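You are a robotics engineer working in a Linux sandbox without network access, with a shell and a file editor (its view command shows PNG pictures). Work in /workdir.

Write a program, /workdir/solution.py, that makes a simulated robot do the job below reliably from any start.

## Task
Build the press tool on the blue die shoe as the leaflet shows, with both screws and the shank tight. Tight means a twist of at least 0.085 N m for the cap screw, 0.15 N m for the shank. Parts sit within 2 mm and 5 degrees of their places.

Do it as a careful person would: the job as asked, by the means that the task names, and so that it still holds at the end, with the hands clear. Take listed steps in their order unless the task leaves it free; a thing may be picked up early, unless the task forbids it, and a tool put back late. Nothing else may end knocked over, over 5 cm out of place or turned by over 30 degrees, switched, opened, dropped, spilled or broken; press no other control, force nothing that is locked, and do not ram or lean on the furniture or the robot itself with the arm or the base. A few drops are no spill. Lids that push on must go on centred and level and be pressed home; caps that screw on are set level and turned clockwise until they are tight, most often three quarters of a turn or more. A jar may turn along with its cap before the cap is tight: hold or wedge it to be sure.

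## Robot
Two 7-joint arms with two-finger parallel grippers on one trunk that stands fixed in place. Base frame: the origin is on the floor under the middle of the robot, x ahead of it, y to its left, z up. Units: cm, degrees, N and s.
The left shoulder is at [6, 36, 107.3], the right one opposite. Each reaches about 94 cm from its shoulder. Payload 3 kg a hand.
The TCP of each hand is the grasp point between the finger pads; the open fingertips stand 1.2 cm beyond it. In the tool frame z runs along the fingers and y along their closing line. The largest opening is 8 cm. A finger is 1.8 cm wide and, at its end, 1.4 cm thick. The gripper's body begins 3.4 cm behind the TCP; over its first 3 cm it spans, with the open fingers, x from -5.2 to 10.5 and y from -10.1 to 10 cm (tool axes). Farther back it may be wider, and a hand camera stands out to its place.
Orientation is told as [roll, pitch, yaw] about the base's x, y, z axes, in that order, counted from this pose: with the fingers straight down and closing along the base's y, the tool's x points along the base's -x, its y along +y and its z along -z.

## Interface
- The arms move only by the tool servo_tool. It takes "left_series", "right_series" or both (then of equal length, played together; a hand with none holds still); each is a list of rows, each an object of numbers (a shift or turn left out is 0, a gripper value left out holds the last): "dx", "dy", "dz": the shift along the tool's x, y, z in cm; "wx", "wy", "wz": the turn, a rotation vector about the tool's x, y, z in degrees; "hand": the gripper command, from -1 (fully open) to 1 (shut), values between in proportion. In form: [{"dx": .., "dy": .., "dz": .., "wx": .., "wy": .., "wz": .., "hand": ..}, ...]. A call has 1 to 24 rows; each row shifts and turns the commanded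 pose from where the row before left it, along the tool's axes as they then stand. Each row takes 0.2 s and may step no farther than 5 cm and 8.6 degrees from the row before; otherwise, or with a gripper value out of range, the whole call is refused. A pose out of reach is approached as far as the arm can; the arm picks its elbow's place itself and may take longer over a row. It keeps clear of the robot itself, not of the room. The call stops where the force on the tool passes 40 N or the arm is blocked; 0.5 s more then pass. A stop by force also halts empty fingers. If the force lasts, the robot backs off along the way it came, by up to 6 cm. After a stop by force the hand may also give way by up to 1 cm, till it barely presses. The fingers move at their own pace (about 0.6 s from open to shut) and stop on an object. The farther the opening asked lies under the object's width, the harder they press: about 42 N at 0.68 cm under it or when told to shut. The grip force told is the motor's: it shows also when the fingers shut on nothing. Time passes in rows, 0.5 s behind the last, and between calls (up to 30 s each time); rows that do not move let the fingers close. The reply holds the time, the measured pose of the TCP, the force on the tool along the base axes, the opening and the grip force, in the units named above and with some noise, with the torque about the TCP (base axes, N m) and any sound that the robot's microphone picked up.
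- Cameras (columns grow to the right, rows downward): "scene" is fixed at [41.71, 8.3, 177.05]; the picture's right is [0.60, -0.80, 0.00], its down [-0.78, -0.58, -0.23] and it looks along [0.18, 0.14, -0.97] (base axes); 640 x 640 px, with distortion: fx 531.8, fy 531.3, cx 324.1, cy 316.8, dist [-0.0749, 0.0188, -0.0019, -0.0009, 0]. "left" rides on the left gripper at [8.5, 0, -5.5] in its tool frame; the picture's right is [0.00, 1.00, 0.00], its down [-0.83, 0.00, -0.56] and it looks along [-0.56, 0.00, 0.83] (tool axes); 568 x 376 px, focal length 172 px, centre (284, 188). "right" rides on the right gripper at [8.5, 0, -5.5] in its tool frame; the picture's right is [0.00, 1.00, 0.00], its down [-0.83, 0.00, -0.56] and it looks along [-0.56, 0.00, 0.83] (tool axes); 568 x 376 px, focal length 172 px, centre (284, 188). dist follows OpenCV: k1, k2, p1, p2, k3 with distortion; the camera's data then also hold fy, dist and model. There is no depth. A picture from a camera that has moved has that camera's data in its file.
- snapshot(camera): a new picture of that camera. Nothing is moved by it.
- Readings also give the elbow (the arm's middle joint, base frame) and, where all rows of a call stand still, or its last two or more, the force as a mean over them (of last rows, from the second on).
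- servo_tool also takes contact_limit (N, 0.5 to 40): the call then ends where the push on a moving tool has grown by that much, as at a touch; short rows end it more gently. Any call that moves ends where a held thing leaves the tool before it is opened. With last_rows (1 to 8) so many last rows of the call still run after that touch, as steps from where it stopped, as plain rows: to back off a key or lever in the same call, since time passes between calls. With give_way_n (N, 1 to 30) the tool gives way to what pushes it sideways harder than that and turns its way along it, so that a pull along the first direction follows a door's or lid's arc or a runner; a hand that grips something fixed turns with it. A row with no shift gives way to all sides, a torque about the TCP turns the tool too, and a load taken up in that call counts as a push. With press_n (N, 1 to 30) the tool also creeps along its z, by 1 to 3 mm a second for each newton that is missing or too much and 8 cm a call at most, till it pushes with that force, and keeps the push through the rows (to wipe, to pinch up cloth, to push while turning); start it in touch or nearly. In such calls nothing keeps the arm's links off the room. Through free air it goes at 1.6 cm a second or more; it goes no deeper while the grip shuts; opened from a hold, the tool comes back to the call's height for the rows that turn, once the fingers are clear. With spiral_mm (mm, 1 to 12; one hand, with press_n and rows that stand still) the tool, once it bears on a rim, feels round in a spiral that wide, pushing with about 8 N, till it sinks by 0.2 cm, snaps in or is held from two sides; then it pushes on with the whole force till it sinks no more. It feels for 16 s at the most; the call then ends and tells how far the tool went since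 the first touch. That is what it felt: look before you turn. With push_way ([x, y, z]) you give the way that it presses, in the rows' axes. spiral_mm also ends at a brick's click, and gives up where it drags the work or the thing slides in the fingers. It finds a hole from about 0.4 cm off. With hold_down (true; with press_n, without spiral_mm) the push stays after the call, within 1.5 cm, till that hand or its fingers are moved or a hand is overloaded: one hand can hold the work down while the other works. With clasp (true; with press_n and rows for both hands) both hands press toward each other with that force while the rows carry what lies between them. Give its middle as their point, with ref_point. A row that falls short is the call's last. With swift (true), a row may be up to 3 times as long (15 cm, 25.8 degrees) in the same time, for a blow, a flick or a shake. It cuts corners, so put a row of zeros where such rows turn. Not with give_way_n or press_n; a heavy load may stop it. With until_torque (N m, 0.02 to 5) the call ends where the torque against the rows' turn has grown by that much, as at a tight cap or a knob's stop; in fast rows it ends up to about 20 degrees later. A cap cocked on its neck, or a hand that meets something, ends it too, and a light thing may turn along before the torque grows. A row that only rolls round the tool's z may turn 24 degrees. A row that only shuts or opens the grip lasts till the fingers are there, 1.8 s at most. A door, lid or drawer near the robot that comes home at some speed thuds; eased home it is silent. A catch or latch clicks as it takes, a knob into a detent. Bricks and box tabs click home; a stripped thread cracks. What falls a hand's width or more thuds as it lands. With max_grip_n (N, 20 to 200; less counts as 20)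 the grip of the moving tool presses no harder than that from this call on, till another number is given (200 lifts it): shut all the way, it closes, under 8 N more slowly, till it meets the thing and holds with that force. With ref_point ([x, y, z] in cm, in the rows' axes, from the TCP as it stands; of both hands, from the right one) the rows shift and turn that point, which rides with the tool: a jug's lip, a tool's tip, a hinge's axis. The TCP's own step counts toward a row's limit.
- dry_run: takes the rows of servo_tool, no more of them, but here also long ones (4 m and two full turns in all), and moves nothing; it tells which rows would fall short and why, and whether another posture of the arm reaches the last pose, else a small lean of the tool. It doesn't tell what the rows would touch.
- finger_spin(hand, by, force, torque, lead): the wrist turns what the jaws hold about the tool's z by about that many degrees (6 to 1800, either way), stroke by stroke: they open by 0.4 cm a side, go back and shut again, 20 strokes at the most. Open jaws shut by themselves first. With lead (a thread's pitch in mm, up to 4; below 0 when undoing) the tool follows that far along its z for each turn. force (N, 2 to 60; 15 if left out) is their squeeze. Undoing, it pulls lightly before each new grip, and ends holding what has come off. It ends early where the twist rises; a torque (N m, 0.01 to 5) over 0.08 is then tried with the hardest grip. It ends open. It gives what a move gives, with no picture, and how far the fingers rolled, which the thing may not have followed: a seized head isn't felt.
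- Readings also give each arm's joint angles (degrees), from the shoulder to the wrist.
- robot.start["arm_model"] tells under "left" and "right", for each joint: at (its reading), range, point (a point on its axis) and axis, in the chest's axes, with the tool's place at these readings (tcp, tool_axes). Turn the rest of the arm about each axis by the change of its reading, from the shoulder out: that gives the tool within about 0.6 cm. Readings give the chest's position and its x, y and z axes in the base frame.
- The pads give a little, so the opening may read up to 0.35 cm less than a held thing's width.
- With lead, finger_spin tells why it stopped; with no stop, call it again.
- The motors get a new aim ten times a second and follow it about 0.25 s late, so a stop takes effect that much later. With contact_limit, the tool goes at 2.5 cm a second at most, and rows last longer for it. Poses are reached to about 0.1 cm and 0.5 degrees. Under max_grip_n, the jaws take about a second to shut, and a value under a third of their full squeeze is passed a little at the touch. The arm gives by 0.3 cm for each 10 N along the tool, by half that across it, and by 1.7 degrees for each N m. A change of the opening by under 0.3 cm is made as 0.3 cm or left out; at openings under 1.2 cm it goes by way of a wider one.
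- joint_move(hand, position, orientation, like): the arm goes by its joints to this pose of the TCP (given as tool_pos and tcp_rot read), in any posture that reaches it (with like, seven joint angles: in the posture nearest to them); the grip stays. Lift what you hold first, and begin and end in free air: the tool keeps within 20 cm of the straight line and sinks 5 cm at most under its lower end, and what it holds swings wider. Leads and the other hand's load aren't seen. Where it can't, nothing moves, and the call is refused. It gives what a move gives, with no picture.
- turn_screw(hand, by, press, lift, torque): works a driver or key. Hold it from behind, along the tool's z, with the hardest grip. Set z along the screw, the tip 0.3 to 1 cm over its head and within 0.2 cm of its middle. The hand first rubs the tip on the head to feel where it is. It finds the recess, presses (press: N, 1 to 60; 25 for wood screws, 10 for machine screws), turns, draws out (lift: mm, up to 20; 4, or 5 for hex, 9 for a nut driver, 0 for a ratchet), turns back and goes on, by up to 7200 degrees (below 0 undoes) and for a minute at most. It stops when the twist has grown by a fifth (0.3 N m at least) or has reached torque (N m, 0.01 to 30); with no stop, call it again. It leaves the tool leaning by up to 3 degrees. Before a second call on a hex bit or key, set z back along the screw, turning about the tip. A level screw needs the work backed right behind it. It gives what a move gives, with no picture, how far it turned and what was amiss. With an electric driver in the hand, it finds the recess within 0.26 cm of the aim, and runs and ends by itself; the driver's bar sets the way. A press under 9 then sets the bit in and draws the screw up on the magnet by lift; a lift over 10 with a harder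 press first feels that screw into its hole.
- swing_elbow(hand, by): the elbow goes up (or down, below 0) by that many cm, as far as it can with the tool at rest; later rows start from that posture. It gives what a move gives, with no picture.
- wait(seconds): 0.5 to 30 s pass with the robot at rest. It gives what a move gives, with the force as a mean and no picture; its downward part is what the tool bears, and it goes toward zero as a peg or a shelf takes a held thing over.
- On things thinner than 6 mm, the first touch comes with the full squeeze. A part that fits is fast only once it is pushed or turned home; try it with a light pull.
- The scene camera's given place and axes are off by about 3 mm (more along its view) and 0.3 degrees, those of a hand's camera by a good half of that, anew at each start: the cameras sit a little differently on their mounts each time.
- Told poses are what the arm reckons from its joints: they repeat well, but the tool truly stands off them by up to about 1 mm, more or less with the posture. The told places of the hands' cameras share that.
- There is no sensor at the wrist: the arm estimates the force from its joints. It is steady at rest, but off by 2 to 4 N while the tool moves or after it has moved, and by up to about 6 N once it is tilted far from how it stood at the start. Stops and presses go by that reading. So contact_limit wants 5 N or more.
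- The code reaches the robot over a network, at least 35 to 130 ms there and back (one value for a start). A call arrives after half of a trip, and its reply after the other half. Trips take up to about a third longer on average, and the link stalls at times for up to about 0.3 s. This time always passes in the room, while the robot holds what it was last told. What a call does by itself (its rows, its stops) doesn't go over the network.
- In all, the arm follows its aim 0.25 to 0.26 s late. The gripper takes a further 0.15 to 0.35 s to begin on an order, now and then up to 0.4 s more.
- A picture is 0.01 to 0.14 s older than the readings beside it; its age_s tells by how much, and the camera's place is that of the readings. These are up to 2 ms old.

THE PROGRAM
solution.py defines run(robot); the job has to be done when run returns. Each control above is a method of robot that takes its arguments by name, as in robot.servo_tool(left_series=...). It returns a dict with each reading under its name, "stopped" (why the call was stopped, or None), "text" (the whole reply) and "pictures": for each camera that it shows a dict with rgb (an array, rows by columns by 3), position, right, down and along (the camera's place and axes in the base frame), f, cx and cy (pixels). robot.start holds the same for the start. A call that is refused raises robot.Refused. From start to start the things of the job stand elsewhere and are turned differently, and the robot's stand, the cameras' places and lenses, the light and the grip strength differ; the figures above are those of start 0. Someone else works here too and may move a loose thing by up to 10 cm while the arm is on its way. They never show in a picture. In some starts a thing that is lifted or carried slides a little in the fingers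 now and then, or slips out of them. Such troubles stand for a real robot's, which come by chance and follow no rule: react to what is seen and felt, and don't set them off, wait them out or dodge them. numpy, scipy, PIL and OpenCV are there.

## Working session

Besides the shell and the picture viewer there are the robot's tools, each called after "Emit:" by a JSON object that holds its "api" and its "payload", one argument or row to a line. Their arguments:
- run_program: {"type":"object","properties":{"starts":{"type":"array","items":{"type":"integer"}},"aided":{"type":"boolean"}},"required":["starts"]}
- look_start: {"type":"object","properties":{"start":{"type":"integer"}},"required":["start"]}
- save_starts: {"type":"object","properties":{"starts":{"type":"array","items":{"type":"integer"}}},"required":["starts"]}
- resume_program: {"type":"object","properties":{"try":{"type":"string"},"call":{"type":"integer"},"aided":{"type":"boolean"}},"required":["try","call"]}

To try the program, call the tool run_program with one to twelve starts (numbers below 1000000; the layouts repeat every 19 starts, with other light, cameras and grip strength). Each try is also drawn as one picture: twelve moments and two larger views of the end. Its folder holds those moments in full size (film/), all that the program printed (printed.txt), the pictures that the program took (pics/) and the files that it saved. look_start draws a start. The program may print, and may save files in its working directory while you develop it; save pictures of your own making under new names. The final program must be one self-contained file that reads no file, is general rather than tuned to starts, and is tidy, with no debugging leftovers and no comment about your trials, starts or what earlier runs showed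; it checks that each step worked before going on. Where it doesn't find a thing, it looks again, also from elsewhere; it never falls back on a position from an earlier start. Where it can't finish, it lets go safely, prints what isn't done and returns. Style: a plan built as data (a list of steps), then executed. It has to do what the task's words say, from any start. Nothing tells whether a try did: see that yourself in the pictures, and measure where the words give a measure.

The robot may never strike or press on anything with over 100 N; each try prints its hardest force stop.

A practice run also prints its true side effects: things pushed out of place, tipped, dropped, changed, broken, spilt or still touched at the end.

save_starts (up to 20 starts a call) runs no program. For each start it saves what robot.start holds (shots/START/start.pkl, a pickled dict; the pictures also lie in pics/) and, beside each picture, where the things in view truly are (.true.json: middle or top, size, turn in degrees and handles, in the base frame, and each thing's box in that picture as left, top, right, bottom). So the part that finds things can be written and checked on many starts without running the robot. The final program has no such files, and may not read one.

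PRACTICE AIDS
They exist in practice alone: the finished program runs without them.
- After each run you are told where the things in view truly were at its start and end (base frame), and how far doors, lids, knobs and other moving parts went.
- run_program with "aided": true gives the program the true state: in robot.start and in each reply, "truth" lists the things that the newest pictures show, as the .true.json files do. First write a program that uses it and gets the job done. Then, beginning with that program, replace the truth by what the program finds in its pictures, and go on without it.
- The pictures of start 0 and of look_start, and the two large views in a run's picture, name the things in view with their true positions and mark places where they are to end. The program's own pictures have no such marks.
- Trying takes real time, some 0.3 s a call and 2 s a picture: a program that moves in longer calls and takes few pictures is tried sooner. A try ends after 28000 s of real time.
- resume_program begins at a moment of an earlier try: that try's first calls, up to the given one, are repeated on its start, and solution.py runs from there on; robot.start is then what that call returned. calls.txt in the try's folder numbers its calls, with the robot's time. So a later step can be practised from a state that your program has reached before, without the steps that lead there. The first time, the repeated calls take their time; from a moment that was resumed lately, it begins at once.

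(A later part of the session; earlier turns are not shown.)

```bash
cd /workdir; cat src/e_arm.py
```

```text
# ---------------------------------------------------------------------------------------- moving

# The hand without its fingers, as (lowest corner, highest corner) in the tool frame.
HAND_BOXES = [((-2.0, -10.2, -6), (2.0, 10.2, -3.4)), ((-3.2, -10.4, -10.5), (3.2, 10.4, -6)),
              ((-5.25, -1.7, -8.5), (-2.9, 1.7, -4.4)), ((7.0, -1.3, -8), (10.6, 1.3, -4.7)),
              ((2, -0.6, -10), (7, 0.6, -7))]
WIDEST = 8.0
NOTCH = 6      # the turn between two readings of the torque
INWARD = 25    # the first joint's reading less the third's, with the upper arm pointing at the work


def hand_clearance(tool, opening, points, wrist):
    """How near the fingers, and the rest of the hand and wrist, come to the points and the bench."""
    def gap(boxes, near):
        low, high = np.array(boxes).transpose(1, 0, 2)[:, :, None]
        local = tool.into(near)
        return np.linalg.norm(np.maximum(np.maximum(low - local, local - high), 0), axis=2).min(initial=9.0)

    def lowest(boxes):
        return tool.pos[2] + (np.array(boxes) * tool.axes[2]).min(1).sum(1).min()

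    fingers = finger_boxes(opening)
    balls = [(tool.out([0, 0, -12]), 5.0), (tool.out([0, 0, -17]), 6.0), (wrist, 7.0)]
    return gap(fingers, points[points[:, 2] > lowest(fingers) - 0.05]) * (lowest(fingers) > TABLE), min(
        gap(HAND_BOXES, points), lowest(HAND_BOXES) - TABLE,
        *[np.linalg.norm(points - middle, axis=1).min(initial=middle[2] - TABLE) - radius for middle, radius in balls])


class Hand:
    """One arm with its gripper and camera."""

    def __init__(self, robot, side):
        self.robot, self.side = robot, side
        self.sign = 1 if side == "left" else -1
        self.reply = robot.start
        model = robot.start["arm_model"][side]
        joints = np.array(model["point"], float)
        self.shoulder = joints[1] + robot.start["chest position"]
        self.arm_length = np.linalg.norm(joints[3] - joints[1]) + np.linalg.norm(joints[4] - joints[3])
        to_tool, last_axis = np.array(model["tcp"]) - joints[5], np.array(model["axis"][6])
        self.wrist_back = abs(to_tool @ last_axis)
        self.wrist_aside = np.linalg.norm(np.cross(to_tool, last_axis))
        self.aim = self.pose
        self.camera_in_tool = self.pose.inverse() @ View(robot.start["pictures"][side]).told
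        self.mount = np.zeros(6)

    def read(self, name):
        return np.array(self.reply[f"{self.side}_{name}"], float)

    @property
    def pose(self):
        turned = Rotation.from_euler("xyz", self.read("tcp_rot"), degrees=True).as_matrix()
        return Pose(self.read("tool_pos"), turned @ FINGERS_DOWN)

    @property
    def opening(self):
        return float(self.read("grip_width"))

    def wrist(self, tool):
        """Where the wrist is when it lies as near to the shoulder as it can."""
        toward = unit(tool.into(self.shoulder) * [1, 1, 0])
        return tool.out(self.wrist_aside * toward - self.wrist_back * UP)

    def spare_reach(self, tool):
        return self.arm_length - np.linalg.norm(self.wrist(tool) - self.shoulder)

    def within_reach(self, tool, spare=0.8):
        """The pose, drawn level toward the shoulder as far as the arm needs it."""
        for _ in range(3):
            tool = tool.shifted(max(spare - self.spare_reach(tool), 0) * unit((self.shoulder - tool.pos) * [1, 1, 0]))
        return tool

    def easy_yaw(self, point):
        """The yaw at which the last joint is in the middle of its range."""
        return bearing(point - self.shoulder) - 55 * self.sign

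    def yaw_of(self, tool):
        easy = self.easy_yaw(tool.pos)
        return easy + wrap(bearing(tool.axes[:, 1]) - 90 - easy)

    def wound(self, tool):
        """How far the last joint is from the middle of its range."""
        return self.yaw_of(tool) - self.easy_yaw(tool.pos)

    @property
    def skewed(self):
        """Whether the shoulder has wandered so far that the elbow may swing out."""
        angles = self.read("joint angles")
        return abs(angles[0] - angles[2] - INWARD) > 20

    def unskew(self):
        """Brings the shoulder back, with the tool at rest in free air."""
        like, facing = self.read("joint angles"), -self.sign * bearing(self.pose.pos - self.shoulder)
        like[1] *= np.cos(np.radians(like[2]))
        like[[0, 2, 4]] = (facing + INWARD) / 2, (facing - INWARD) / 2, 0
        self.reply = self.robot.joint_move(hand=self.side, position=self.read("tool_pos").tolist(),
                                           orientation=self.read("tcp_rot").tolist(), like=like.tolist())
        self.aim = self.pose
        self.check_arrival()

    def way(self, start, end, step, swing=8.0):
        """Poses along a straight line, turning the way that the last joint allows."""
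        yaws = self.yaw_of(start), self.yaw_of(end)
        first, last = turn([0, 0, -yaws[0]]) @ start.axes, turn([0, 0, -yaws[1]]) @ end.axes
        tip = turn_of(first.T @ last)
        count = int(np.ceil(max(np.linalg.norm(end.pos - start.pos) / step,
                                (abs(yaws[1] - yaws[0]) + np.linalg.norm(tip)) / swing, 1)))
        return [Pose(start.pos + t * (end.pos - start.pos),
                     turn([0, 0, yaws[0] + t * (yaws[1] - yaws[0])]) @ first @ turn(t * tip))
                for t in np.arange(1, count + 1) / count]

    def series(self, poses, opening=None):
        """The rows that lead from the aim through the poses."""
        changes = [a.inverse() @ b for a, b in zip([self.aim] + poses, poses)]
        grip = {} if opening is None else {"hand": float(np.clip(1 - 2 * opening / WIDEST, -1, 1))}
        return {f"{self.side}_series": [
            dict(zip(("dx", "dy", "dz", "wx", "wy", "wz"), np.round([*change.pos, *turn_of(change.axes)], 5).tolist()),
                 **grip) for change in changes]}

    def follow(self, poses, opening=None, **options):
        """Plays the poses as rows; gives the reason of a stop, if any."""
        for begin in range(0, len(poses), 24):
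            self.reply = self.robot.servo_tool(**self.series(poses[begin:begin + 24], opening), **options)
            self.aim = self.pose if self.reply["stopped"] else poses[begin:begin + 24][-1]
            if self.reply["stopped"]:
                return self.reply["stopped"]
        return None

    def glide(self, poses, opening=None):
        """Follows poses that lie in free air."""
        self.follow(poses + poses[-1:], opening)
        self.check_arrival()

    def check_arrival(self):
        stopped = self.reply["stopped"]
        if stopped or np.linalg.norm(self.pose.pos - self.aim.pos) > 1.2:
            self.aim = self.pose
            raise Trouble(f"the {self.side} arm did not get there: {(stopped or 'it fell short').split(';')[0]}")

    def reaches(self, goals):
        """Whether the arm would get to the last goal by way of the others, coming to each from above."""
        poses = [self.aim]
        for goal in goals:
            poses += [self.within_reach(pose, 2) for pose in self.way(poses[-1], goal.shifted(10 * UP), 99, 55)]
            poses.append(goal)
        verdict = self.robot.dry_run(**self.series(poses[1:]))["text"]
        return not re.search(rf"short: row [\d, ]*\b{len(poses) - 1}\b", verdict)

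    def move(self, *goals, step=4.0, opening=None, point=(0, 0, 0)):
        """Goes through free air, and learns by how much the arm misses its aim at that tool point."""
        poses = [self.aim]
        for goal in goals:
            poses += poses[1:][-1:] + [self.within_reach(pose, 0.2) for pose in self.way(poses[-1], goal, step)]
        poses[-1:] = self.way(poses[-2], poses[-1], 1.5, 4.0)
        self.glide(poses[1:], opening)
        axes = self.aim.axes @ turn(0.25 * turn_of(self.aim.axes.T @ self.pose.axes))
        self.aim = Pose(0.6 * self.aim.out(point) + 0.4 * self.pose.out(point) - axes @ point, axes)

    def settle(self, goal):
        """Creeps level till the readings agree with the goal."""
        for _ in range(6):
            miss, twist = (goal.pos - self.pose.pos) * [1, 1, 0], turn_of(goal.axes @ self.pose.axes.T) * UP
            if np.linalg.norm(miss) < 0.03 and abs(twist[2]) < 0.35:
                break
            self.follow([Pose(self.aim.pos + 0.8 * miss, turn(0.8 * twist) @ self.aim.axes)])

    def back_off(self, by, step=0.7):
        """Draws back from where it has pressed or turned, and takes its aim from where it comes to rest."""
        self.follow(self.way(self.aim, self.aim.shifted(by), step))
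        self.aim = self.pose

    def feel(self, *goals, limit=7.0, step=0.3):
        """Goes slowly by the goals till the push has grown by limit; tells whether it touched."""
        legs = zip((self.aim,) + goals, goals)
        return bool(self.follow([pose for leg in legs for pose in self.way(*leg, step)], contact_limit=limit))

    def roll(self, start, angle, rate=22.0):
        """Poses from start that only turn about the tool's z."""
        count = int(np.ceil(abs(angle) / rate))
        return [start @ upright(0, 0, 0, angle * k / count) for k in range(count + 1)]

    def twist(self, pivot, angle):
        """Turns clockwise about the vertical through pivot; gives the torque that resists."""
        self.follow([upright(*pivot, -angle) @ upright(*pivot).inverse() @ self.aim])
        return self.read("ft_torque")[2]

    def idle_torque(self, pivot):
        """What the torque reads while nothing resists."""
        return np.mean([self.twist(pivot, way * NOTCH) for way in (-1, -1, 1, 1) * 2])

    def wind(self, pivot, notches, torque, count):
        """Turns notch by notch till the mean of count readings is over the torque; tells whether it came to that."""
        readings = []
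        for _ in range(notches):
            readings.append(self.twist(pivot, NOTCH))
            if len(readings) >= count and np.mean(readings[-count:]) > torque:
                return True
        return False

    def fingers(self, opening):
        """Opens or shuts the fingers, from a little higher up where they rub."""
        for _ in range(3):
            if not self.follow([self.aim] * 2, opening):
                return
            self.back_off(0.2 * UP)

    def look(self):
        self.reply = self.robot.wait(seconds=0.5)
        return View(self.robot.snapshot(camera=self.side)["pictures"][self.side], self)

    def calibrate(self, views, shoe):
        """Finds how the camera sits on the hand from the shoe and the fingers; gives the shoe's pose."""
        def shoe_at(x, number):
            return Pose(shoe.pos + x[6:9] + x[10:].reshape(-1, 3)[number], turn([0, 0, x[9]]) @ shoe.axes)

        def misses(x):
            parts = [0.6 * x / slack]
            for number, points, on_shoe, pixels, across, weight in found:
                view = views[number]
                view.remount(x[:6])
                seen = view.project((shoe_at(x, number) if on_shoe else view.tool).out(points))
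                parts.append(((seen - pixels) * across).sum(1) * weight)
            return np.concatenate(parts)

        shoe = Pose(np.r_[shoe.pos[:2], TABLE], shoe.axes)
        shoes = [refine([view], SHOE, shoe, (1, 1, 0.3, 0, 0, 3), search([view], SHOE, shoe, 1.3, range(-3, 4)))[0]
                 for view in views]
        slack = np.array([0.18, 0.18, 0.22] + [0.15] * 3 + [1, 1, 0.06, 2] + [0.03] * 3 * len(views))
        x = np.r_[self.mount, np.zeros(len(slack) - 6)]
        for finger_reach in (0, 0, 3, 2, 1.5):
            found = []
            for number, (view, pose) in enumerate(zip(views, shoes)):
                view.remount(x[:6])
                points, tangents = seen_outline(view, SHOE, pose)
                found.append((number, pose.into(points), True, *view.edges(points, tangents, 2)))
                if finger_reach:
                    points, tangents = finger_outline(view.opening)
                    found.append((number, points, False, *view.edges(
                        view.tool.out(points), tangents @ view.tool.axes.T, finger_reach, masked=False)))
            x = least_squares(misses, x, loss="soft_l1", f_scale=0.3, max_nfev=10).x
            shoes = [shoe_at(x, number) for number in range(len(views))]
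        if np.mean(np.abs(misses(x)) < 0.7) < 0.8:
            raise Trouble(f"the pictures of the {self.side} camera do not agree")
        self.mount = x[:6]
        return Pose(np.r_[shoes[0].pos[:2], TABLE], shoes[0].axes)
```

```bash
cd /workdir; cat src/f_bench.py
```

```text
# ------------------------------------------------------------------------------ knowing the bench

TALLEST = TABLE + 13.2
HIGH = TABLE + 29.0
WALL_ROOM = 17.0    # how far the TCP and the wrist stay from the wall, for the forearm's sake


class Bench:
    """What stands where, and how the hands get about between it."""

    def __init__(self, robot):
        self.robot = robot
        self.hands = [Hand(robot, "left"), Hand(robot, "right")]
        self.chart = Chart()
        self.things = []
        self.leaflets = []
        self.shoe = None
        self.load = None    # the grasp of what a hand holds
        self.bare = None    # for each cell of the chart, how far the bare bench reaches around it
        self.wall = -50.0   # the y at which the bench ends on the right; this near until it has been seen

    def loose(self, kind):
        return [thing for thing in self.things if thing.kind is kind and not thing.built]

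    def built(self, kind):
        return [thing for thing in self.things if thing.kind is kind and thing.built]

    def others(self, thing):
        return [other for other in self.things if other is not thing
                and np.linalg.norm(other.pose.pos - thing.pose.pos) < 25]

    def shift(self, thing, pose):
        """Gives a thing a new pose, and what it holds goes along."""
        for other in self.things:
            if other.holder is thing:
                other.pose = pose @ thing.pose.inverse() @ other.pose
        thing.pose = pose

    def obstacles(self, but=()):
        return np.vstack([skins(thing for thing in self.things if thing not in but), *map(leaflet_skin, self.leaflets)])

    def overview(self, aside=0.0):
        """Pictures of the whole bench from both hands and from the scene camera."""
        views = []
        for hand in sorted(self.hands, key=lambda h: h.aim.pos[2]):
            for x in (70, 54):
                self.travel(hand, Pose(np.array([x - aside, 2 + 24 * hand.sign + aside, HIGH]), tool_axes(0)), WIDEST)
                views.append(hand.look())
        return views, View(self.robot.snapshot(camera="scene")["pictures"]["scene"])

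    def survey(self, aside=0.0):
        """Finds anew all that is not built in yet."""
        views, scene = self.overview(aside)
        self.leaflets = find_leaflets(views + [scene], self.chart) or self.leaflets
        if self.shoe is None:
            for pose in find_boxes(views, SHOE, TABLE, self.chart)[:1]:
                self.shoe = Thing(SHOE, pose, built=True)
                self.things = [self.shoe] + [Thing(kind, pose @ upright(*place), True, self.shoe)
                                             for kind, place in SHOE_FIXINGS]
        green = (self.chart.paint(views, "green", TABLE)[0] > 0.5).astype(np.uint8)
        self.bare = cv2.distanceTransform(cv2.medianBlur(green, 5), cv2.DIST_L2, 3) * self.chart.cell
        self.wall = self.chart.xy[self.bare > 3, 1].min(initial=0) - 3
        self.things = [thing for thing in self.things if thing.built]
        for pose in find_boxes(views, BLOCK, TABLE, self.chart)[:1]:
            self.add_block(views, pose)
        self.add_plates(views)
        for kind in (BUSH, SPRING):
            poses = [pose for pose in find_blobs(views + [scene], kind) if not self.taken(pose.pos)]
            self.things += [Thing(kind, pose) for pose in poses[:2 - len(self.built(kind))]]
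        for pose in find_blobs(views + [scene], DRIVER)[:1]:
            view = max(views, key=lambda v: v.shows(pose.out(skin(STAND))).mean() ** 3 * v.scale(pose.pos))
            stand = Thing(STAND, search([view], STAND, pose, 2.0, range(0, 90, 3), [Thing(DRIVER, pose)]))
            self.things += [stand, Thing(DRIVER, stand.pose @ DRIVER_IN_STAND, holder=stand)]

    def taken(self, point):
        """Whether a known flat thing covers this place."""
        return any(thing.kind.box and (np.abs(thing.pose.into(point)[:2]) < np.divide(thing.kind.box, 2)).all()
                   for thing in self.things)

    def add_block(self, views, pose):
        def stocked(block):
            return [Thing(kind, block.pose @ upright(*place), holder=block) for kind, place in BLOCK_PLACES]

        def evidence(thing):
            return sum(edge_score([view], thing.kind, thing.pose, nudges, [thing.holder]).max() for view in near)

        near = sorted(views, key=lambda view: np.linalg.norm(view.camera.pos - pose.pos))[:2]
        nudges = np.array([(x, y, 0) for x in np.arange(-0.4, 0.5, 0.2) for y in np.arange(-0.4, 0.5, 0.2)])
        block = max((Thing(BLOCK, pose @ upright(0, 0, 0, yaw)) for yaw in (0, 180)),
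                    key=lambda trial: sum(map(evidence, stocked(trial))))
        self.things.append(block)
        for kind in (PILLAR, PUNCH, SCREW, SHANK):
            stock = sorted((thing for thing in stocked(block) if thing.kind is kind), key=evidence)
            self.things += stock[len(self.built(kind)):]

    def add_plates(self, views):
        def brightness(pose):
            points = pose.out([(x, y, 1.0) for x in (-5, -2.6, 0, 2.6, 5) for y in (-1, 1)])
            return np.median(np.concatenate([sample(view.hsv, view.project(points))[view.shows(points), 2]
                                             for view in views]))

        for kinds in ((BRIDGE,), (PUNCH_PLATE, STRIPPER)):
            kinds = [kind for kind in kinds if not self.built(kind)]
            if kinds:
                poses = [pose for pose in find_boxes(views, kinds[0], PLATE_REST, self.chart, 4)
                         if not self.taken(pose.pos)]
                self.things += [Thing(*pair) for pair in zip(kinds, sorted(poses[:len(kinds)], key=brightness))]

    def holder_for(self, kind):
        return next(iter(self.loose(STAND if kind is DRIVER else BLOCK)), None)

    def sockets(self, thing):
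        """The poses of a thing in the free holes of the block or the stand that take it."""
        holder = self.holder_for(thing.kind)
        holes = [DRIVER_IN_STAND] * (thing.kind is DRIVER) + [upright(*at) for kind, at in BLOCK_PLACES if kind is thing.kind]
        return [holder.pose @ hole for hole in holes if holder and all(
            other is thing or np.linalg.norm(other.pose.pos - holder.pose.out(hole.pos)) > 1
            for other in self.loose(thing.kind))]

    def room_at(self, spots, thing):
        """How far the bench is bare around each spot, but for the thing."""
        bare = sample(self.bare, (spots[:, :2] - self.chart.xy[0, 0]) / self.chart.cell)
        return np.minimum(bare, KDTree(self.obstacles([thing])[:, :2]).query(spots[:, :2])[0])

    def free_spots(self, thing):
        """A few places on the bare bench near the shoe, those with the most room first."""
        spots = self.chart.points(TABLE)[::6, ::6].reshape(-1, 3)
        room = self.room_at(spots, thing)
        away = np.linalg.norm((spots[:, :2] - [60, self.shoe.pose.pos[1]]) * [1, 0.6], axis=1)
        merit = np.where((room > 4) & (spots[:, 0] > 44), np.minimum(room, 10) - (away / 9) ** 2, -np.inf)
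        found = []
        while len(found) < 4 and np.isfinite(merit.max()):
            found.append(spots[merit.argmax()])
            merit[np.linalg.norm(spots - found[-1], axis=1) < 7] = -np.inf
        return found

    def load_of(self, hand):
        return self.load if self.load and self.load.hand is hand else None

    def headroom(self, hand, tools, floor=TABLE):
        """The least height of the TCP at which hand and load, placed like these tools, clear all things."""
        def cells(points):
            return tuple(np.clip(np.round(points[:, :2] + [0, 100]).astype(int), 0, 199).T)

        load = self.load_of(hand)
        points, heights = self.obstacles([load and load.thing]), np.full((200, 200), floor)
        np.maximum.at(heights, cells(points), points[:, 2])
        heights = cv2.dilate(heights, cv2.getStructuringElement(cv2.MORPH_ELLIPSE, (7, 7)))
        body = np.vstack([box_points(*box, 3) for box in HAND_BOXES + finger_boxes(0) + finger_boxes(6)])
        carried = load.hold.into(skin(load.thing.kind)) if load else np.zeros((0, 3))
        needs = []
        for tool in map(hand.within_reach, tools):
            parts = np.vstack([tool.out(body), tool.out(carried) - UP, arc(hand.wrist(tool) - 6 * UP, 4, 8)[0]])
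            needs.append((heights[cells(parts)] - parts[:, 2]).max() + tool.pos[2])
        return max(needs) + 1.5

    def travel(self, hand, goal, opening=None):
        """Up, over all that is or may be near the way, and down to the goal; an empty hand takes the opening."""
        start = hand.aim
        far = np.linalg.norm((goal.pos - start.pos)[:2]) > 10
        skewed = far and hand.skewed
        height = self.headroom(hand, [start] + hand.way(start, goal, 2, 10), TALLEST if far else TABLE)
        height = max(height + 5 * skewed, start.pos[2], goal.pos[2])
        if start.pos[2] < height - 0.1:
            hand.move(hand.within_reach(Pose(np.r_[start.pos[:2], height], start.axes), 0.2))
        if skewed:
            with suppress(self.robot.Refused):
                hand.unskew()
        over = [Pose(np.r_[goal.pos[:2], height], goal.axes)] * bool(goal.pos[2] < height - 0.1)
        hand.move(*over, goal, opening=None if self.load_of(hand) else opening)

    def parking(self, hand):
        """Where a hand waits: high up at its own side, the right one clear of the wall."""
        spot = (52, 56) if hand.sign > 0 else (58, self.wall + 22)
        return Pose(np.array([*spot, HIGH + 2]), tool_axes(0))

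    def make_room(self, hand):
        other = self.hands[hand.sign > 0]
        if np.linalg.norm(other.aim.pos - self.parking(other).pos) > 3:
            self.travel(other, self.parking(other))

    def apart(self, hand, point):
        """How far a point is from where the other hand waits."""
        return hand.sign * (point[1] - self.parking(self.hands[hand.sign > 0]).pos[1])

    def hand_for(self, point):
        """A hand that reaches the point with its fingers straight down, the nearer one if both do."""
        hand = max(self.hands, key=lambda hand: (
            self.apart(hand, point) > 25, min(hand.spare_reach(Pose(point, FINGERS_DOWN)), 2.5),
            -np.linalg.norm(hand.aim.pos - point)))
        self.make_room(hand)
        return hand

    def look_around(self, hand, tool, turns=(-90, 90)):
        """Pictures from the tool pose, or as near over it as there is room, with the wrist at each of the turns."""
        turns = sorted(turns, reverse=bool(hand.wound(hand.aim) > 0))
        tool = tool @ upright(0, 0, 0, hand.wound(tool) - turns[0])
        tool.pos[2] = max(tool.pos[2], self.headroom(hand, hand.roll(tool, turns[0] - turns[-1])))
        self.travel(hand, hand.within_reach(tool, 0.45), WIDEST)
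        views = [hand.look()]
        for angle in -np.diff(turns):
            hand.glide(hand.roll(hand.aim, angle, 18))
            views.append(hand.look())
        for view, sheet in product(views, map(leaflet_skin, self.leaflets)):
            ahead = sheet[view.camera.into(sheet)[:, 2] > 0.3]
            if view.shows(ahead).any():
                view.cover(ahead)
        return views

    def look_down(self, point):
        """Pictures from three sides, with the TCP of a hand at the point."""
        point = np.maximum(point, (0, self.wall + WALL_ROOM, 0))
        hand = self.hand_for(point)
        return self.look_around(hand, hand.within_reach(Pose(point, FINGERS_DOWN), 1.0), (-115, 0, 115))


# -------------------------------------------------------------------------------- choosing grips

LEANS = (0, 8, -8, 14, -14, 20, -20, 27, -27, -34, -42)
GAP = 0.8    # how much wider than a part the fingers open


@dataclass(eq=False)
class Grasp:
    hand: Hand
    thing: Thing
    hold: Pose                # the tool in the thing's frame
    tools: list               # the tool's poses where it takes the thing and at the goals
    cost: float
    first_hold: Pose = None   # the hold as it was when the fingers shut
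    misses: int = 0           # how often the thing has met a rim since


def tip_depth(lean):
    """How far over a face the TCP is when the fingertips just clear it."""
    return np.abs(heading(lean)) @ [1.2, 0.9, 0] + 0.13


def holds(kind, pose, lean):
    """The ways in which a tool with this lean may sit on a part as it stands or lies, with their costs."""
    usual = kind.grip + tip_depth(lean) - tip_depth(0)
    if kind.box:
        for x, z in product((0, -1.5, 1.5, -3, 3), np.unique(np.maximum(usual, tip_depth(lean) + [-1, 0, 0.25]))):
            yield 4 * abs(x) + 10 * (z - usual), Pose(np.array([x - 0.35, 0, z]), tool_axes(0, lean))
        return
    if pose.tilt < 15:
        yield 0, Pose(usual * UP, tool_axes(0, lean))
        return
    low, high, radius = kind.drums[-1]
    waist = high - min((high - low) / 2, 1.3)
    for along in np.arange(waist, min(waist - 0.1, low + 2.5), -1.6):
        spot = pose.out(along * UP) + max(tip_depth(lean) - radius, 0) * UP
        for yaw in bearing(pose.axes[:, 2]) + np.array([0, 180]):
            yield 0.5 * (waist - along), pose.inverse() @ Pose(spot, tool_axes(yaw, lean))


class Planner(Bench):
    """Chooses the hand and the grip for a thing."""

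    def __init__(self, robot):
        super().__init__(robot)
        self.failed = []    # (hand, tool pose) of each stance that has not worked

    def stance_cost(self, hand, tool, opening, points):
        """How awkward a tool pose is; infinite where it is out of reach or too near to something."""
        lean = 180 - tool.tilt
        if lean > 64 or abs(tool.axes[2, 1]) > 0.5:
            return np.inf
        spare = min(hand.spare_reach(tool), hand.spare_reach(tool.shifted(8 * UP)))
        twist, wrist = abs(hand.wound(tool)), hand.wrist(tool)
        apart = min(self.apart(hand, tool.pos), self.apart(hand, wrist))
        if spare < 0.45 or twist > 135 or apart < 23 or min(tool.pos[1], wrist[1]) < self.wall + WALL_ROOM:
            return np.inf
        fingers, body = hand_clearance(tool, opening, points, wrist)
        if fingers < 0.08 or body < 0.4:
            return np.inf
        failures = sum(other is hand and np.linalg.norm(tried.pos - tool.pos) < 1.2
                       and np.linalg.norm(tried.axes - tool.axes) < 0.4 for other, tried in self.failed)
        elbow_at_wall = 0.4 * max(lean - 35, 0) * (hand.sign < 0)
        return (lean / 6 + elbow_at_wall + 4 * max(1.5 - spare, 0) + (twist / 90) ** 2 + 0.1 * max(34 - apart, 0)
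                + 12 * max(0.6 - fingers, 0) + 4 * max(1.6 - body, 0) + 10 * failures)

    def best_stance(self, hand, thing, pose, hold, points=None):
        """The cheapest tool pose that holds the thing at pose, turned any way that it may be, with its cost."""
        points = self.obstacles([thing]) if points is None else points
        points = points[np.linalg.norm(points - pose.pos, axis=1) < 32]
        tools = [pose @ upright(0, 0, 0, yaw) @ hold for yaw in thing.kind.turns]
        return min(((self.stance_cost(hand, tool, thing.kind.width + GAP, points), tool) for tool in tools),
                   key=lambda stance: stance[0])

    def cheapest_grasp(self, things, goals):
        best = Grasp(None, None, None, [], np.inf)
        obstacles = {thing: self.obstacles([thing]) for thing in things}
        starts = [(thing, pose) for thing in things for pose in thing.ways_up]
        for lean, (thing, start), hand in product(LEANS, starts, self.hands):
            for cost, hold in holds(thing.kind, start, lean):
                tools = []
                for pose in [start, *goals]:
                    if cost + abs(lean) / 6 * (not tools) >= best.cost:
                        break
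                    extra, tool = self.best_stance(hand, thing, pose, hold, obstacles[thing])
                    cost, tools = cost + extra, tools + [tool]
                else:
                    best = min(best, Grasp(hand, thing, hold, tools, cost), key=lambda grasp: grasp.cost)
        return best if best.hand else None

    def plan_grasp(self, things, goals):
        """The best way to take one of the things and bring it to the goals without a new grip, or None."""
        for _ in range(8):
            grasp = self.cheapest_grasp(things, goals)
            if not grasp or all(tool.tilt > 165 for tool in grasp.tools):
                return grasp
            self.make_room(grasp.hand)
            for count in range(1, len(grasp.tools) + 1):
                if not grasp.hand.reaches(grasp.tools[:count]):
                    self.failed.append((grasp.hand, grasp.tools[count - 1]))
                    break
            else:
                return grasp
        return None

    def resting_places(self, thing):
        """Poses on the bare bench from which a thing can be taken anew: standing, else lying handily."""
        kind, spots = thing.kind, self.free_spots(thing)
        if kind.stands:
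            yield from (resting(kind, spot, yaw) for spot, yaw in product(spots, (-90, 0) if kind.box else (0,)))
        if kind.box:
            return
        if kind.stands:
            yield from (resting(kind, spot, yaw, 24) for spot, yaw in product(spots, (0, -60, 60)))
        points, lies = self.obstacles([thing]), []
        for spot, yaw in product(spots, range(0, 360, 30)):
            pose = resting(kind, spot, yaw, lying_tilt(kind))
            tool = pose @ next(holds(kind, pose, LEANS[-1]))[1]
            lies.append((min(self.stance_cost(hand, tool, WIDEST, points) for hand in self.hands), pose))
        yield from (pose for cost, pose in sorted(lies, key=lambda lie: lie[0])[:6] if np.isfinite(cost))

    def pushes(self, thing, points):
        """Level shifts that would bring a thing to where a hand takes it with ease, best first."""
        def cost_after(shift):
            pose = thing.pose.shifted(shift)
            return min(20, *[self.best_stance(hand, thing, pose, hold, points)[0]
                             for hand in self.hands for _, hold in holds(thing.kind, pose, 0)])

        lengthwise, steps = bearing(thing.pose.axes[:, 0 if thing.kind.box else 2]), np.arange(1, 16)[:, None]
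        shifts = np.array([steps * heading(lengthwise + angle) for angle in range(0, 360, 15)])
        middles = thing.middle + shifts.reshape(-1, 3)
        free = possible(thing.kind, middles, np.tile(thing.pose.axes, (len(middles), 1, 1)), self.others(thing))
        shifts = shifts[:, 2::3][np.logical_and.accumulate(free.reshape(shifts.shape[:2]), 1)[:, 2::3]]
        room = np.minimum(self.room_at(thing.middle + shifts, thing), 6)
        return shifts[np.argsort([cost_after(shift) + 0.2 * np.linalg.norm(shift) for shift in shifts] - room)]

    def plan_push(self, thing):
        """A hand, the poses through which its shut fingertips push a thing into the open, and the thing's shift."""
        body, points = thing.pose.out(skin(thing.kind)), self.obstacles([thing])
        points = points[np.linalg.norm(points - thing.middle, axis=1) < 40]
        with_body, under = np.vstack([points, body]), np.r_[thing.middle[:2], max(body[:, 2].min(), TABLE)]
        for shift in self.pushes(thing, points):
            way, plans = unit(shift), []
            rear = under + ((body - under) @ way).min() * way
            for hand, yaw, lean, aside in product(self.hands, range(0, 360, 90), LEANS, (0, -0.7, 0.7)):
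                axes = tool_axes(bearing(way) + yaw, lean)
                tool = Pose(rear + aside * np.cross(UP, way) + tip_depth(lean) * UP, axes)
                path = [tool.shifted(by) for by in np.linspace(-(2 + abs(lean) / 40) * way, shift - 1.2 * way, 8)]
                rides_up = 1.8 * axes[:, 2] @ way > min((radius for *_, radius in thing.kind.drums), default=0.5)
                cost = 3 * abs(aside) + (np.inf if rides_up else self.stance_cost(hand, path[0], 0, with_body))
                if np.isfinite(cost):
                    plans.append((cost, hand, path))
            for _, hand, path in sorted(plans, key=lambda plan: plan[0]):
                if all(np.isfinite(self.stance_cost(hand, tool, 0, points)) for tool in path[1:]):
                    return hand, path, shift
        raise Trouble(f"the {thing.kind.name} cannot be reached where it is")
```

```bash
cd /workdir; cat src/g_handling.py
```

```text
# ---------------------------------------------------------------------- keeping track of the parts

# Height of each part's foot over the shoe's foot, once it is put in.
LEVEL = {SHOE: 0.0, PILLAR: 0.5, BUSH: 1.5, STRIPPER: 3.7, SPRING: 4.5, PUNCH_PLATE: 7.5, PUNCH: 4.0,
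         BRIDGE: 8.7, SCREW: 8.65, SHANK: 10.05}
NEARBY, ASTRAY = 3.0, 16.0    # how far a part may have gone that has tipped over, or fallen


@dataclass(frozen=True)
class Seat:
    """A part's place in the press tool."""
    kind: Kind
    x: float               # along the shoe
    guide: Kind            # the part that shows where it goes in
    entry: float           # how far over its place it begins to go in
    lifts: tuple = (0,)    # how far over its place it may be let go, to slide home by itself; best first

    def on(self, kind):
        """Its pose in the frame of the shoe, or of a plate under it."""
        return upright(self.x, 0, LEVEL[self.kind] - LEVEL[kind])

    def __str__(self):
        return f"the {'' if not self.x else 'left ' if self.x < 0 else 'right '}{self.kind.name}"


def both(kind, x, *details):
    return [Seat(kind, side * x, *details) for side in (-1, 1)]


STACK = [*both(PILLAR, PILLAR_X, SHOE, 1.9), *both(BUSH, PUNCH_X, SHOE, 0.9), Seat(STRIPPER, 0, PILLAR, 5.8),
         *both(SPRING, PILLAR_X, PILLAR, 5.0, (0, 1.0)), Seat(PUNCH_PLATE, 0, PILLAR, 2.0),
         *both(PUNCH, PUNCH_X, PUNCH_PLATE, 4.7, (0.3, 1.3)), Seat(BRIDGE, 0, PUNCH_PLATE, 0.9)]
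SCREWS = both(SCREW, SCREW_X, BRIDGE, 1.85, (0, 0.7))
TOP = Seat(SHANK, 0, BRIDGE, 0.45)


class Finder(Planner):
    """Tells exactly where parts are, and looks for those that have gone."""

    def __init__(self, robot):
        super().__init__(robot)
        self.surveyed = False

    def find_all(self):
        wanted = {PILLAR: 2, BUSH: 2, SPRING: 2, STRIPPER: 1, PUNCH_PLATE: 1, BRIDGE: 1, DRIVER: 1}
        self.surveyed = True
        for aside in (0, 6, -6):
            self.survey(aside)
            if self.shoe and all(len(self.loose(kind) + self.built(kind)) == n for kind, n in wanted.items()):
                return
        if not self.shoe:
            raise Trouble("the die shoe is not to be seen")

    def calibrate(self):
        for hand in self.hands[::-1]:
            self.make_room(hand)
            views = []
            for yaw, height, opening in ((0, 14.5, WIDEST), (-100 * hand.sign, 12, 4.5), (0, 10, 1.5)):
                self.travel(hand, hand.within_reach(Pose(self.shoe.pose.out(height * UP), tool_axes(yaw)), 2), opening)
                views.append(hand.look())
            self.shift(self.shoe, hand.calibrate(views, self.shoe.pose))

    def sight(self, views, thing, spread):
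        """A thing's pose as the views show it, or None if it is not there."""
        kind, others = thing.kind, self.others(thing)
        swing = int(2 + 3 * spread) if kind.box or thing.pose.tilt > 15 else 0
        start = search(views, kind, thing.pose, spread, range(-swing, swing + 1), others)
        pose, support = refine(views, kind, thing.pose, (spread, spread, 0, 0, 0, swing), start, others)
        return pose if support > 0.4 else None

    def sight_leaning(self, views, thing, socket, depth, spread):
        """The pose of a rod that may lean in its hole, or None; socket is its pose when upright."""
        others, pivot = self.others(thing), Pose(socket.out(depth / 2 * UP))
        shift = search(views, thing.kind, socket, spread, others=others).pos - socket.pos
        lean = turn(np.degrees(np.cross(UP, shift)) / (0.75 * thing.kind.height - depth / 2))
        start = Pose(pivot.pos, lean) @ pivot.inverse() @ socket
        pose, support = refine(views, thing.kind, socket, (0.02, 0.02, 0.03, 2, 2, 0), start, others, pivot)
        return pose if support > 0.4 else None

    def sight_loose(self, views, thing, spread):
        """Brings a loose thing's pose up to date, with that of what it stands in."""
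        if thing.holder:
            self.sight_loose(views, thing.holder, spread)
        if thing.holder and thing.kind is DRIVER:
            pose = self.sight_leaning(views, thing, thing.holder.pose @ DRIVER_IN_STAND, 3.5, 0.6)
        else:
            pose = self.sight(views, thing, 0.12 if thing.holder else spread)
        if not pose:
            thing.doubt = NEARBY
            raise Trouble(f"the {thing.kind.name} is no longer where it was")
        self.shift(thing, pose)

    def sight_built(self, views, kind):
        """The pose of the shoe, or of a plate on it, as this hand sees it from here."""
        pose = self.sight(views, self.built(kind)[0], 0.45)
        if not pose:
            raise Trouble(f"the {kind.name} is not to be made out")
        if kind is not SHOE:
            self.shift(self.built(kind)[0], pose)
        return pose

    def sight_seat(self, views, seat):
        """The poses at which a part goes into its seat and comes to rest there."""
        if seat.guide is not PILLAR:
            return [self.sight_built(views, seat.guide) @ seat.on(seat.guide)] * 2
        shoe = self.sight_built(views, SHOE)
        tops = []
        for pillar in self.built(PILLAR):
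            x = PILLAR_X * np.sign(shoe.into(pillar.pose.pos)[0])
            if seat.x in (0, x):
                socket = shoe @ upright(x, 0, LEVEL[PILLAR])
                pose = self.sight_leaning(views, pillar, socket, 1.9, 0.15) or socket
                tops.append((x, socket.into(pose.out(PILLAR.height * UP))[:2]))
        swing = sum(np.degrees(shift[1] / (2 * x)) for x, shift in tops)
        place = shoe @ seat.on(SHOE)
        return place @ upright(*np.mean([shift for _, shift in tops], 0), 0, swing), place

    def sight_seated(self, hand, thing, seat, sunk=0.0):
        """Looks whether a part is down in its seat, or that far lower, and notes its pose if it is."""
        kind, others, guide = thing.kind, self.others(thing), SHOE if seat.guide is PILLAR else seat.guide
        views = self.look_around(hand, Pose(thing.pose.out((kind.height + 3) * UP), FINGERS_DOWN))
        place = (self.sight_built(views, guide) @ seat.on(guide)).shifted(-sunk * UP)
        if kind is PILLAR:
            thing.pose = place
            return bool(self.sight_leaning(views, thing, place, 1.9, 0.15))
        shifts = np.array(list(product((-0.08, 0, 0.08), (-0.08, 0, 0.08), np.arange(0, 1.0, 0.1))))
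        scores = edge_score(views, kind, place, shifts, others) - 0.05 * shifts[:, 2]
        slack = (0.1, 0.1, 0.3, 0, 0, 2) if kind.box else (0.03, 0.03, 0.3, 0, 0, 0)
        pose, support = refine(views, kind, place, slack, place.shifted(shifts[scores.argmax()]), others, place)
        if support < 0.4 or pose.pos[2] > place.pos[2] + 0.3:
            return False
        thing.pose = Pose(np.r_[pose.pos[:2], place.pos[2]], pose.axes)
        return True

    def places_to_look(self, thing, others, guesses):
        """Where a part that has gone may be, from ever wider looks around where it was last."""
        near = np.r_[thing.middle[:2], TABLE + 1]
        if thing.doubt <= NEARBY:
            yield thing.middle
        for spread, height in ((ASTRAY, 14), (34, 26)):
            views, spots = self.look_down(near + height * UP), []
            for _, pose in locate(views, thing.kind, near, spread, others, guesses):
                spot = Thing(thing.kind, pose).middle
                if len(spots) < 3 and all(np.linalg.norm(spot - other) > NEARBY for other in spots):
                    spots.append(spot)
                    yield spot

    def relocate(self, thing):
        """Finds a part however it stands or lies."""
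        kind, sockets, score, pose = thing.kind, self.sockets(thing), 0, None
        seats = [self.shoe.pose @ seat.on(SHOE) for seat in [*STACK, *SCREWS, TOP] if seat.kind is kind]
        others, guesses = [other for other in self.things if other is not thing], [thing.pose, *sockets, *seats]
        for spot in self.places_to_look(thing, others, guesses):
            best = locate(self.look_down(spot + 6 * UP), kind, spot, NEARBY, others, guesses)[0]
            score, pose = best if best[0] > score else (score, pose)
            if score > 0.72:
                break
        if score < 0.58:
            thing.handled = self.surveyed = False
            raise Trouble(f"the {kind.name} is nowhere to be seen")
        if kind.box:
            turned = thing.pose.yaw - pose.yaw
            pose = pose @ upright(0, 0, 0, turned - wrap(turned, 90 if kind is STAND else 180))
        self.shift(thing, pose)
        thing.holder, thing.doubt, thing.handled = None, 0, True
        for socket in sockets:
            if any(np.linalg.norm(way_up.pos - socket.pos) < 0.6 for way_up in thing.ways_up):
                thing.pose, thing.holder = socket, self.holder_for(kind)


# ---------------------------------------------------------------------------------- handling parts

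# Where to aim after each miss, along the tool's x and y.
HOPS = 0.14 * np.array([(0, 0, 0), (0, 0, 0), (1, 0, 0), (-1, 0, 0), (0, 1, 0), (0, -1, 0)])


def between_pads(kind, held):
    """A part's pose in the tool frame once the pads have centred it."""
    if kind.box:
        righting = np.cross(held.axes[:, 1] * np.sign(held.axes[1, 1]), [0, 1, 0])
    else:
        righting = np.cross(held.axes[:, 2], unit(held.axes[:, 2] * [1, 0, 1]))
    return Pose(held.pos * [1, 0, 1], turn(np.degrees(righting)) @ held.axes)


class Fitter(Finder):
    """Takes parts and puts them into their places."""

    def __init__(self, robot):
        super().__init__(robot)
        self.stance = None    # the hand and the tool pose that it is making for

    def take(self, grasp):
        """Looks at a thing from several sides, grips it and lifts it."""
        hand, thing, kind, tool = grasp.hand, grasp.thing, grasp.thing.kind, grasp.tools[0]
        thing.pose = min(thing.ways_up, key=lambda pose: (pose.inverse() @ tool @ grasp.hold.inverse()).tilt)
        hold, clear = thing.pose.inverse() @ tool, thing.top - tool.pos[2] + 2.2
        self.make_room(hand)
        self.stance = hand, tool
        self.travel(hand, tool.shifted((clear + 5.5) * UP), kind.width + GAP)
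        self.sight_loose([hand.look()], thing, 0.25 if thing.handled else 1.0)
        around = self.look_around(hand, (thing.pose @ hold).shifted(clear * UP))
        self.travel(hand, (thing.pose @ hold).shifted(clear * UP), kind.width + GAP)
        for views in ([hand.look()], around):
            self.sight_loose(views, thing, 0.25)
        tool, axis = thing.pose @ hold, thing.pose.axes[:, 2] if thing.holder else UP
        thing.handled, thing.doubt = True, NEARBY
        touched = hand.feel(tool.shifted((clear - 0.3) * axis), tool, limit=8, step=0.5)
        if touched and hand.pose.pos[2] > tool.pos[2] + 0.3:
            hand.back_off(clear * UP)
            raise Trouble(f"the fingers met something over the {kind.name}")
        hand.fingers(0)
        grasp.hold = grasp.first_hold = between_pads(kind, hand.pose.inverse() @ thing.pose).inverse()
        self.load, thing.holder = grasp, None
        self.check_grip()
        self.stance = None
        if hand.feel(hand.aim.shifted((4.0 if kind is DRIVER else 2.5) * axis), limit=18, step=0.5):
            self.check_grip()
            self.let_go()
            raise Trouble(f"the {kind.name} does not come free")

    def check_grip(self):
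        """Makes sure that the load is still in the fingers."""
        hand, thing = self.load.hand, self.load.thing
        thing.pose = hand.pose @ self.load.hold.inverse()
        if abs(hand.opening + 0.1 - thing.kind.width) > 0.3:
            self.let_go()
            thing.doubt = NEARBY if thing.pose.pos[2] < TABLE + 4 else ASTRAY
            raise Trouble(f"the {thing.kind.name} is not in the fingers")

    def check_load(self, views):
        """Sees how the load sits in the fingers, and leaves it out of the views."""
        self.check_grip()
        load, kind = self.load, self.load.thing.kind
        close, level = [view.from_tool() for view in views], Pose(np.zeros(3), self.stance[1].axes.T)
        level = level @ upright(0, 0, 0, load.hand.yaw_of(self.stance[1]))
        held = find_slide(close, kind, load.hold.inverse(), -level.axes[:, 2], load.misses > 0)
        drop, swing = (0.02, 3) if load.misses and not kind.reversible else (0.1, 1 if kind.box else 0.2)
        slack = (0.1, 0.04, drop, 0.5, swing, 0.5) if kind.box else (0.02, 0.03, drop, 0.2, swing, 0)
        exact, support = refine(close, kind, held, slack, frame=level)
        load.hold = (exact if support > 0.5 and kind is not DRIVER else held).inverse()
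        for view in views:
            view.cover(view.tool.out(load.hold.into(skin(kind))))

    def tool_for(self, goal, stance):
        """The tool pose nearest to stance that holds the load at goal."""
        now = stance @ self.load.hold.inverse()
        change = turn(np.degrees(np.cross(now.axes[:, 2], goal.axes[:, 2])))
        if self.load.thing.kind.box:
            change = turn([0, 0, wrap(goal.yaw - now.yaw, 180)]) @ change
        return Pose(goal.pos, change @ now.axes) @ self.load.hold

    def bring(self, stance, entry, aim):
        """Carries the load to just over where it goes in; gives the tool's poses for those that aim(views) tells."""
        hand, hop = self.load.hand, stance.axes @ HOPS[self.load.misses % len(HOPS)] * [1, 1, 0]
        self.stance = hand, stance
        views = self.look_around(hand, stance.shifted((entry + 2.3) * UP))
        self.check_load(views)
        tools = [self.tool_for(goal, stance).shifted(hop) for goal in aim(views)]
        self.travel(hand, tools[0].shifted((entry + 1.6) * UP))
        for height in (1.0, 0.65, 0.4):
            hand.move(tools[0].shifted((entry + height) * UP), point=self.load.hold.inverse().pos)
        return tools

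    def lower(self, first, last, entry, end=-0.45):
        """Lowers the load by feel: softly into its hole at the tool pose first, and on to end over last."""
        def short():
            self.check_grip()
            return hand.pose.pos[2] - last.pos[2]

        load, hand = self.load, self.load.hand
        limit = 10 if load.thing.kind.reversible else 6
        touched = entry and hand.feel(first.shifted((entry - 0.65) * UP), limit=limit, step=0.12)
        if not touched or short() < max(entry - 0.4, 0.28):
            for hop in HOPS:
                hand.feel(last.shifted(hop + end * UP))
                if short() < max(end, 0) + 0.3 or not entry:
                    return
                hand.follow([hand.aim.shifted(0.4 * UP)] * 2 + [last.shifted(hop + (short() + 0.3) * UP)])
            if entry - short() > 1.2 - 0.3 * min(load.misses, 3):
                return
            load.hold = load.first_hold
        elif short() > entry + 0.25:
            load.hold = (hand.pose @ load.hold.inverse()).shifted((entry - short()) * UP).inverse() @ hand.pose
        load.misses += 1
        hand.back_off((max(entry - short(), 0) + 2) * UP)
        raise Trouble(f"the {load.thing.kind.name} does not go in")

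    def let_go(self):
        hand = self.load.hand
        self.load = None
        hand.fingers(hand.opening + GAP)
        hand.back_off(3.5 * UP)

    def fetch(self, things, places):
        """Has one of the things in the hand, ready for the first of the places that allows it.

        Gives that place and the tool's pose there, or None.
        """
        for place in places:
            if self.load:
                cost, stance = self.best_stance(self.load.hand, self.load.thing, place, self.load.hold)
                if np.isfinite(cost):
                    return place, stance
            elif grasp := self.plan_grasp(things, [place]):
                self.take(grasp)
                return place, grasp.tools[-1]
        return None

    def to_hand(self, kind):
        """The parts of a kind from which the next is to be chosen."""
        if not self.loose(kind):
            self.things.append(Thing(kind, self.shoe.pose, doubt=ASTRAY))
            raise Trouble(f"no {kind.name} has been found")
        return [thing for thing in self.loose(kind) if thing.handled] or self.loose(kind)

    def put_down(self, place, stance):
        """Sets the load into its hole in the block or the stand, or on the bench."""
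        def aim(views):
            if holder:
                self.sight_loose(views, holder, 0.6)
            return [holder.pose @ inside if holder else place] * 2

        hand, thing = self.load.hand, self.load.thing
        holder = self.holder_for(thing.kind) if place.pos[2] > TABLE + 0.1 and place.tilt < 5 else None
        inside, depth = (holder.pose.inverse() @ place, holder.top - place.pos[2]) if holder else (None, 0)
        self.lower(*self.bring(stance, depth, aim), depth)
        self.let_go()
        self.stance = None
        thing.pose, thing.holder = holder.pose @ inside if holder else place, holder
        thing.doubt = 0 if place.tilt < 5 else NEARBY
        if holder:
            self.sight_loose([hand.look()], thing, 0.3)

    def lay_down(self):
        """Lowers the load, however it is held, till it touches the bare bench, and lets go."""
        hand, thing = self.load.hand, self.load.thing
        for spot in self.free_spots(thing)[:1]:
            self.travel(hand, Pose(spot + 14 * UP, tool_axes(hand.easy_yaw(spot))))
        hand.feel(hand.aim.shifted((TABLE + 1.3 - hand.aim.pos[2]) * UP))
        self.check_grip()
        self.let_go()

    def push(self, thing):
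        """Pushes a thing that cannot be gripped where it is into the open."""
        thing.handled, thing.doubt = True, NEARBY
        hand, path, shift = self.plan_push(thing)
        self.make_room(hand)
        self.stance = hand, path[0]
        self.travel(hand, path[0].shifted(4 * UP), 0)
        if hand.feel(path[0], limit=8, step=0.5):
            hand.back_off(0.25 * UP)
        hand.feel(hand.aim.shifted(path[-1].pos - path[0].pos), limit=10, step=0.5)
        hand.back_off(UP - 0.6 * unit(shift))
        thing.pose = thing.pose.shifted(shift)

    def set_aside(self, thing):
        """Moves a thing to where it can be taken with a new grip."""
        places = chain([] if thing.holder else self.sockets(thing), self.resting_places(thing))
        found = (self.load or self.plan_grasp([thing], [])) and self.fetch([thing], places)
        if found:
            self.put_down(*found)
        elif self.load:
            self.lay_down()
        elif thing.holder:
            raise Trouble(f"the {thing.kind.name} cannot be brought from where it is")
        else:
            self.push(thing)

    def gather(self, kind):
        """Brings the parts that stand far out to where a hand takes them with ease."""
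        if self.load:
            self.set_aside(self.load.thing)
        for thing in self.loose(kind):
            grasp = self.cheapest_grasp([thing], [])
            if grasp and grasp.tools[0].tilt < 170:
                self.set_aside(thing)

    def insert(self, seat):
        """Takes a part and lowers it into its seat; gives the hand and the part."""
        place = self.shoe.pose @ seat.on(SHOE)
        for _ in range(4):
            things = self.to_hand(seat.kind)
            if found := self.fetch(things, [place.shifted(lift * UP) for lift in seat.lifts]):
                break
            self.set_aside(self.load.thing if self.load else things[0])
            self.recover()
        else:
            raise Trouble(f"no grip is found for the {seat.kind.name}")
        hand, thing, lift = self.load.hand, self.load.thing, found[0].pos - place.pos
        first, last = self.bring(found[1].shifted(-lift), seat.entry, lambda views: self.sight_seat(views, seat))
        self.lower(first, last, seat.entry, lift[2] if lift[2] > 0.5 else -0.45)
        if seat.kind.box:
            hand.settle(last)
        self.let_go()
        thing.pose, self.stance = place, None
        return hand, thing

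    def fit(self, seat):
        """Has a part put into its seat, unless a search has found one there, and sees that it sits."""
        home = Thing(seat.kind, self.shoe.pose @ seat.on(SHOE))
        thing = min(self.to_hand(seat.kind), key=lambda part: np.linalg.norm(part.middle - home.middle))
        seems_home = not self.load and home.contains(thing.pose.out(core(seat.kind))).all()
        if not (seems_home and self.sight_seated(self.hand_for(home.middle), thing, seat)):
            hand, thing = self.insert(seat)
            if not self.sight_seated(hand, thing, seat):
                raise Trouble(f"the {seat.kind.name} is not seen in its place")
        thing.built, thing.doubt = True, 0
        thing.holder = self.built(seat.guide)[0] if seat.guide in (PUNCH_PLATE, BRIDGE) and not seat.kind.box else None

    def recover(self):
        """After a trouble, makes sure what the hand holds and where each thing is."""
        stance, self.stance = self.stance, None
        if self.load:
            self.load.hand.fingers(0)
            try:
                self.check_grip()
            except Trouble:
                stance = None
        if stance:
            self.failed.append(stance)
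        while gone := [thing for thing in self.things if thing.doubt and thing is not (self.load and self.load.thing)]:
            if gone[0].handled or self.surveyed or self.load:
                self.relocate(gone[0])
            else:
                self.find_all()
```

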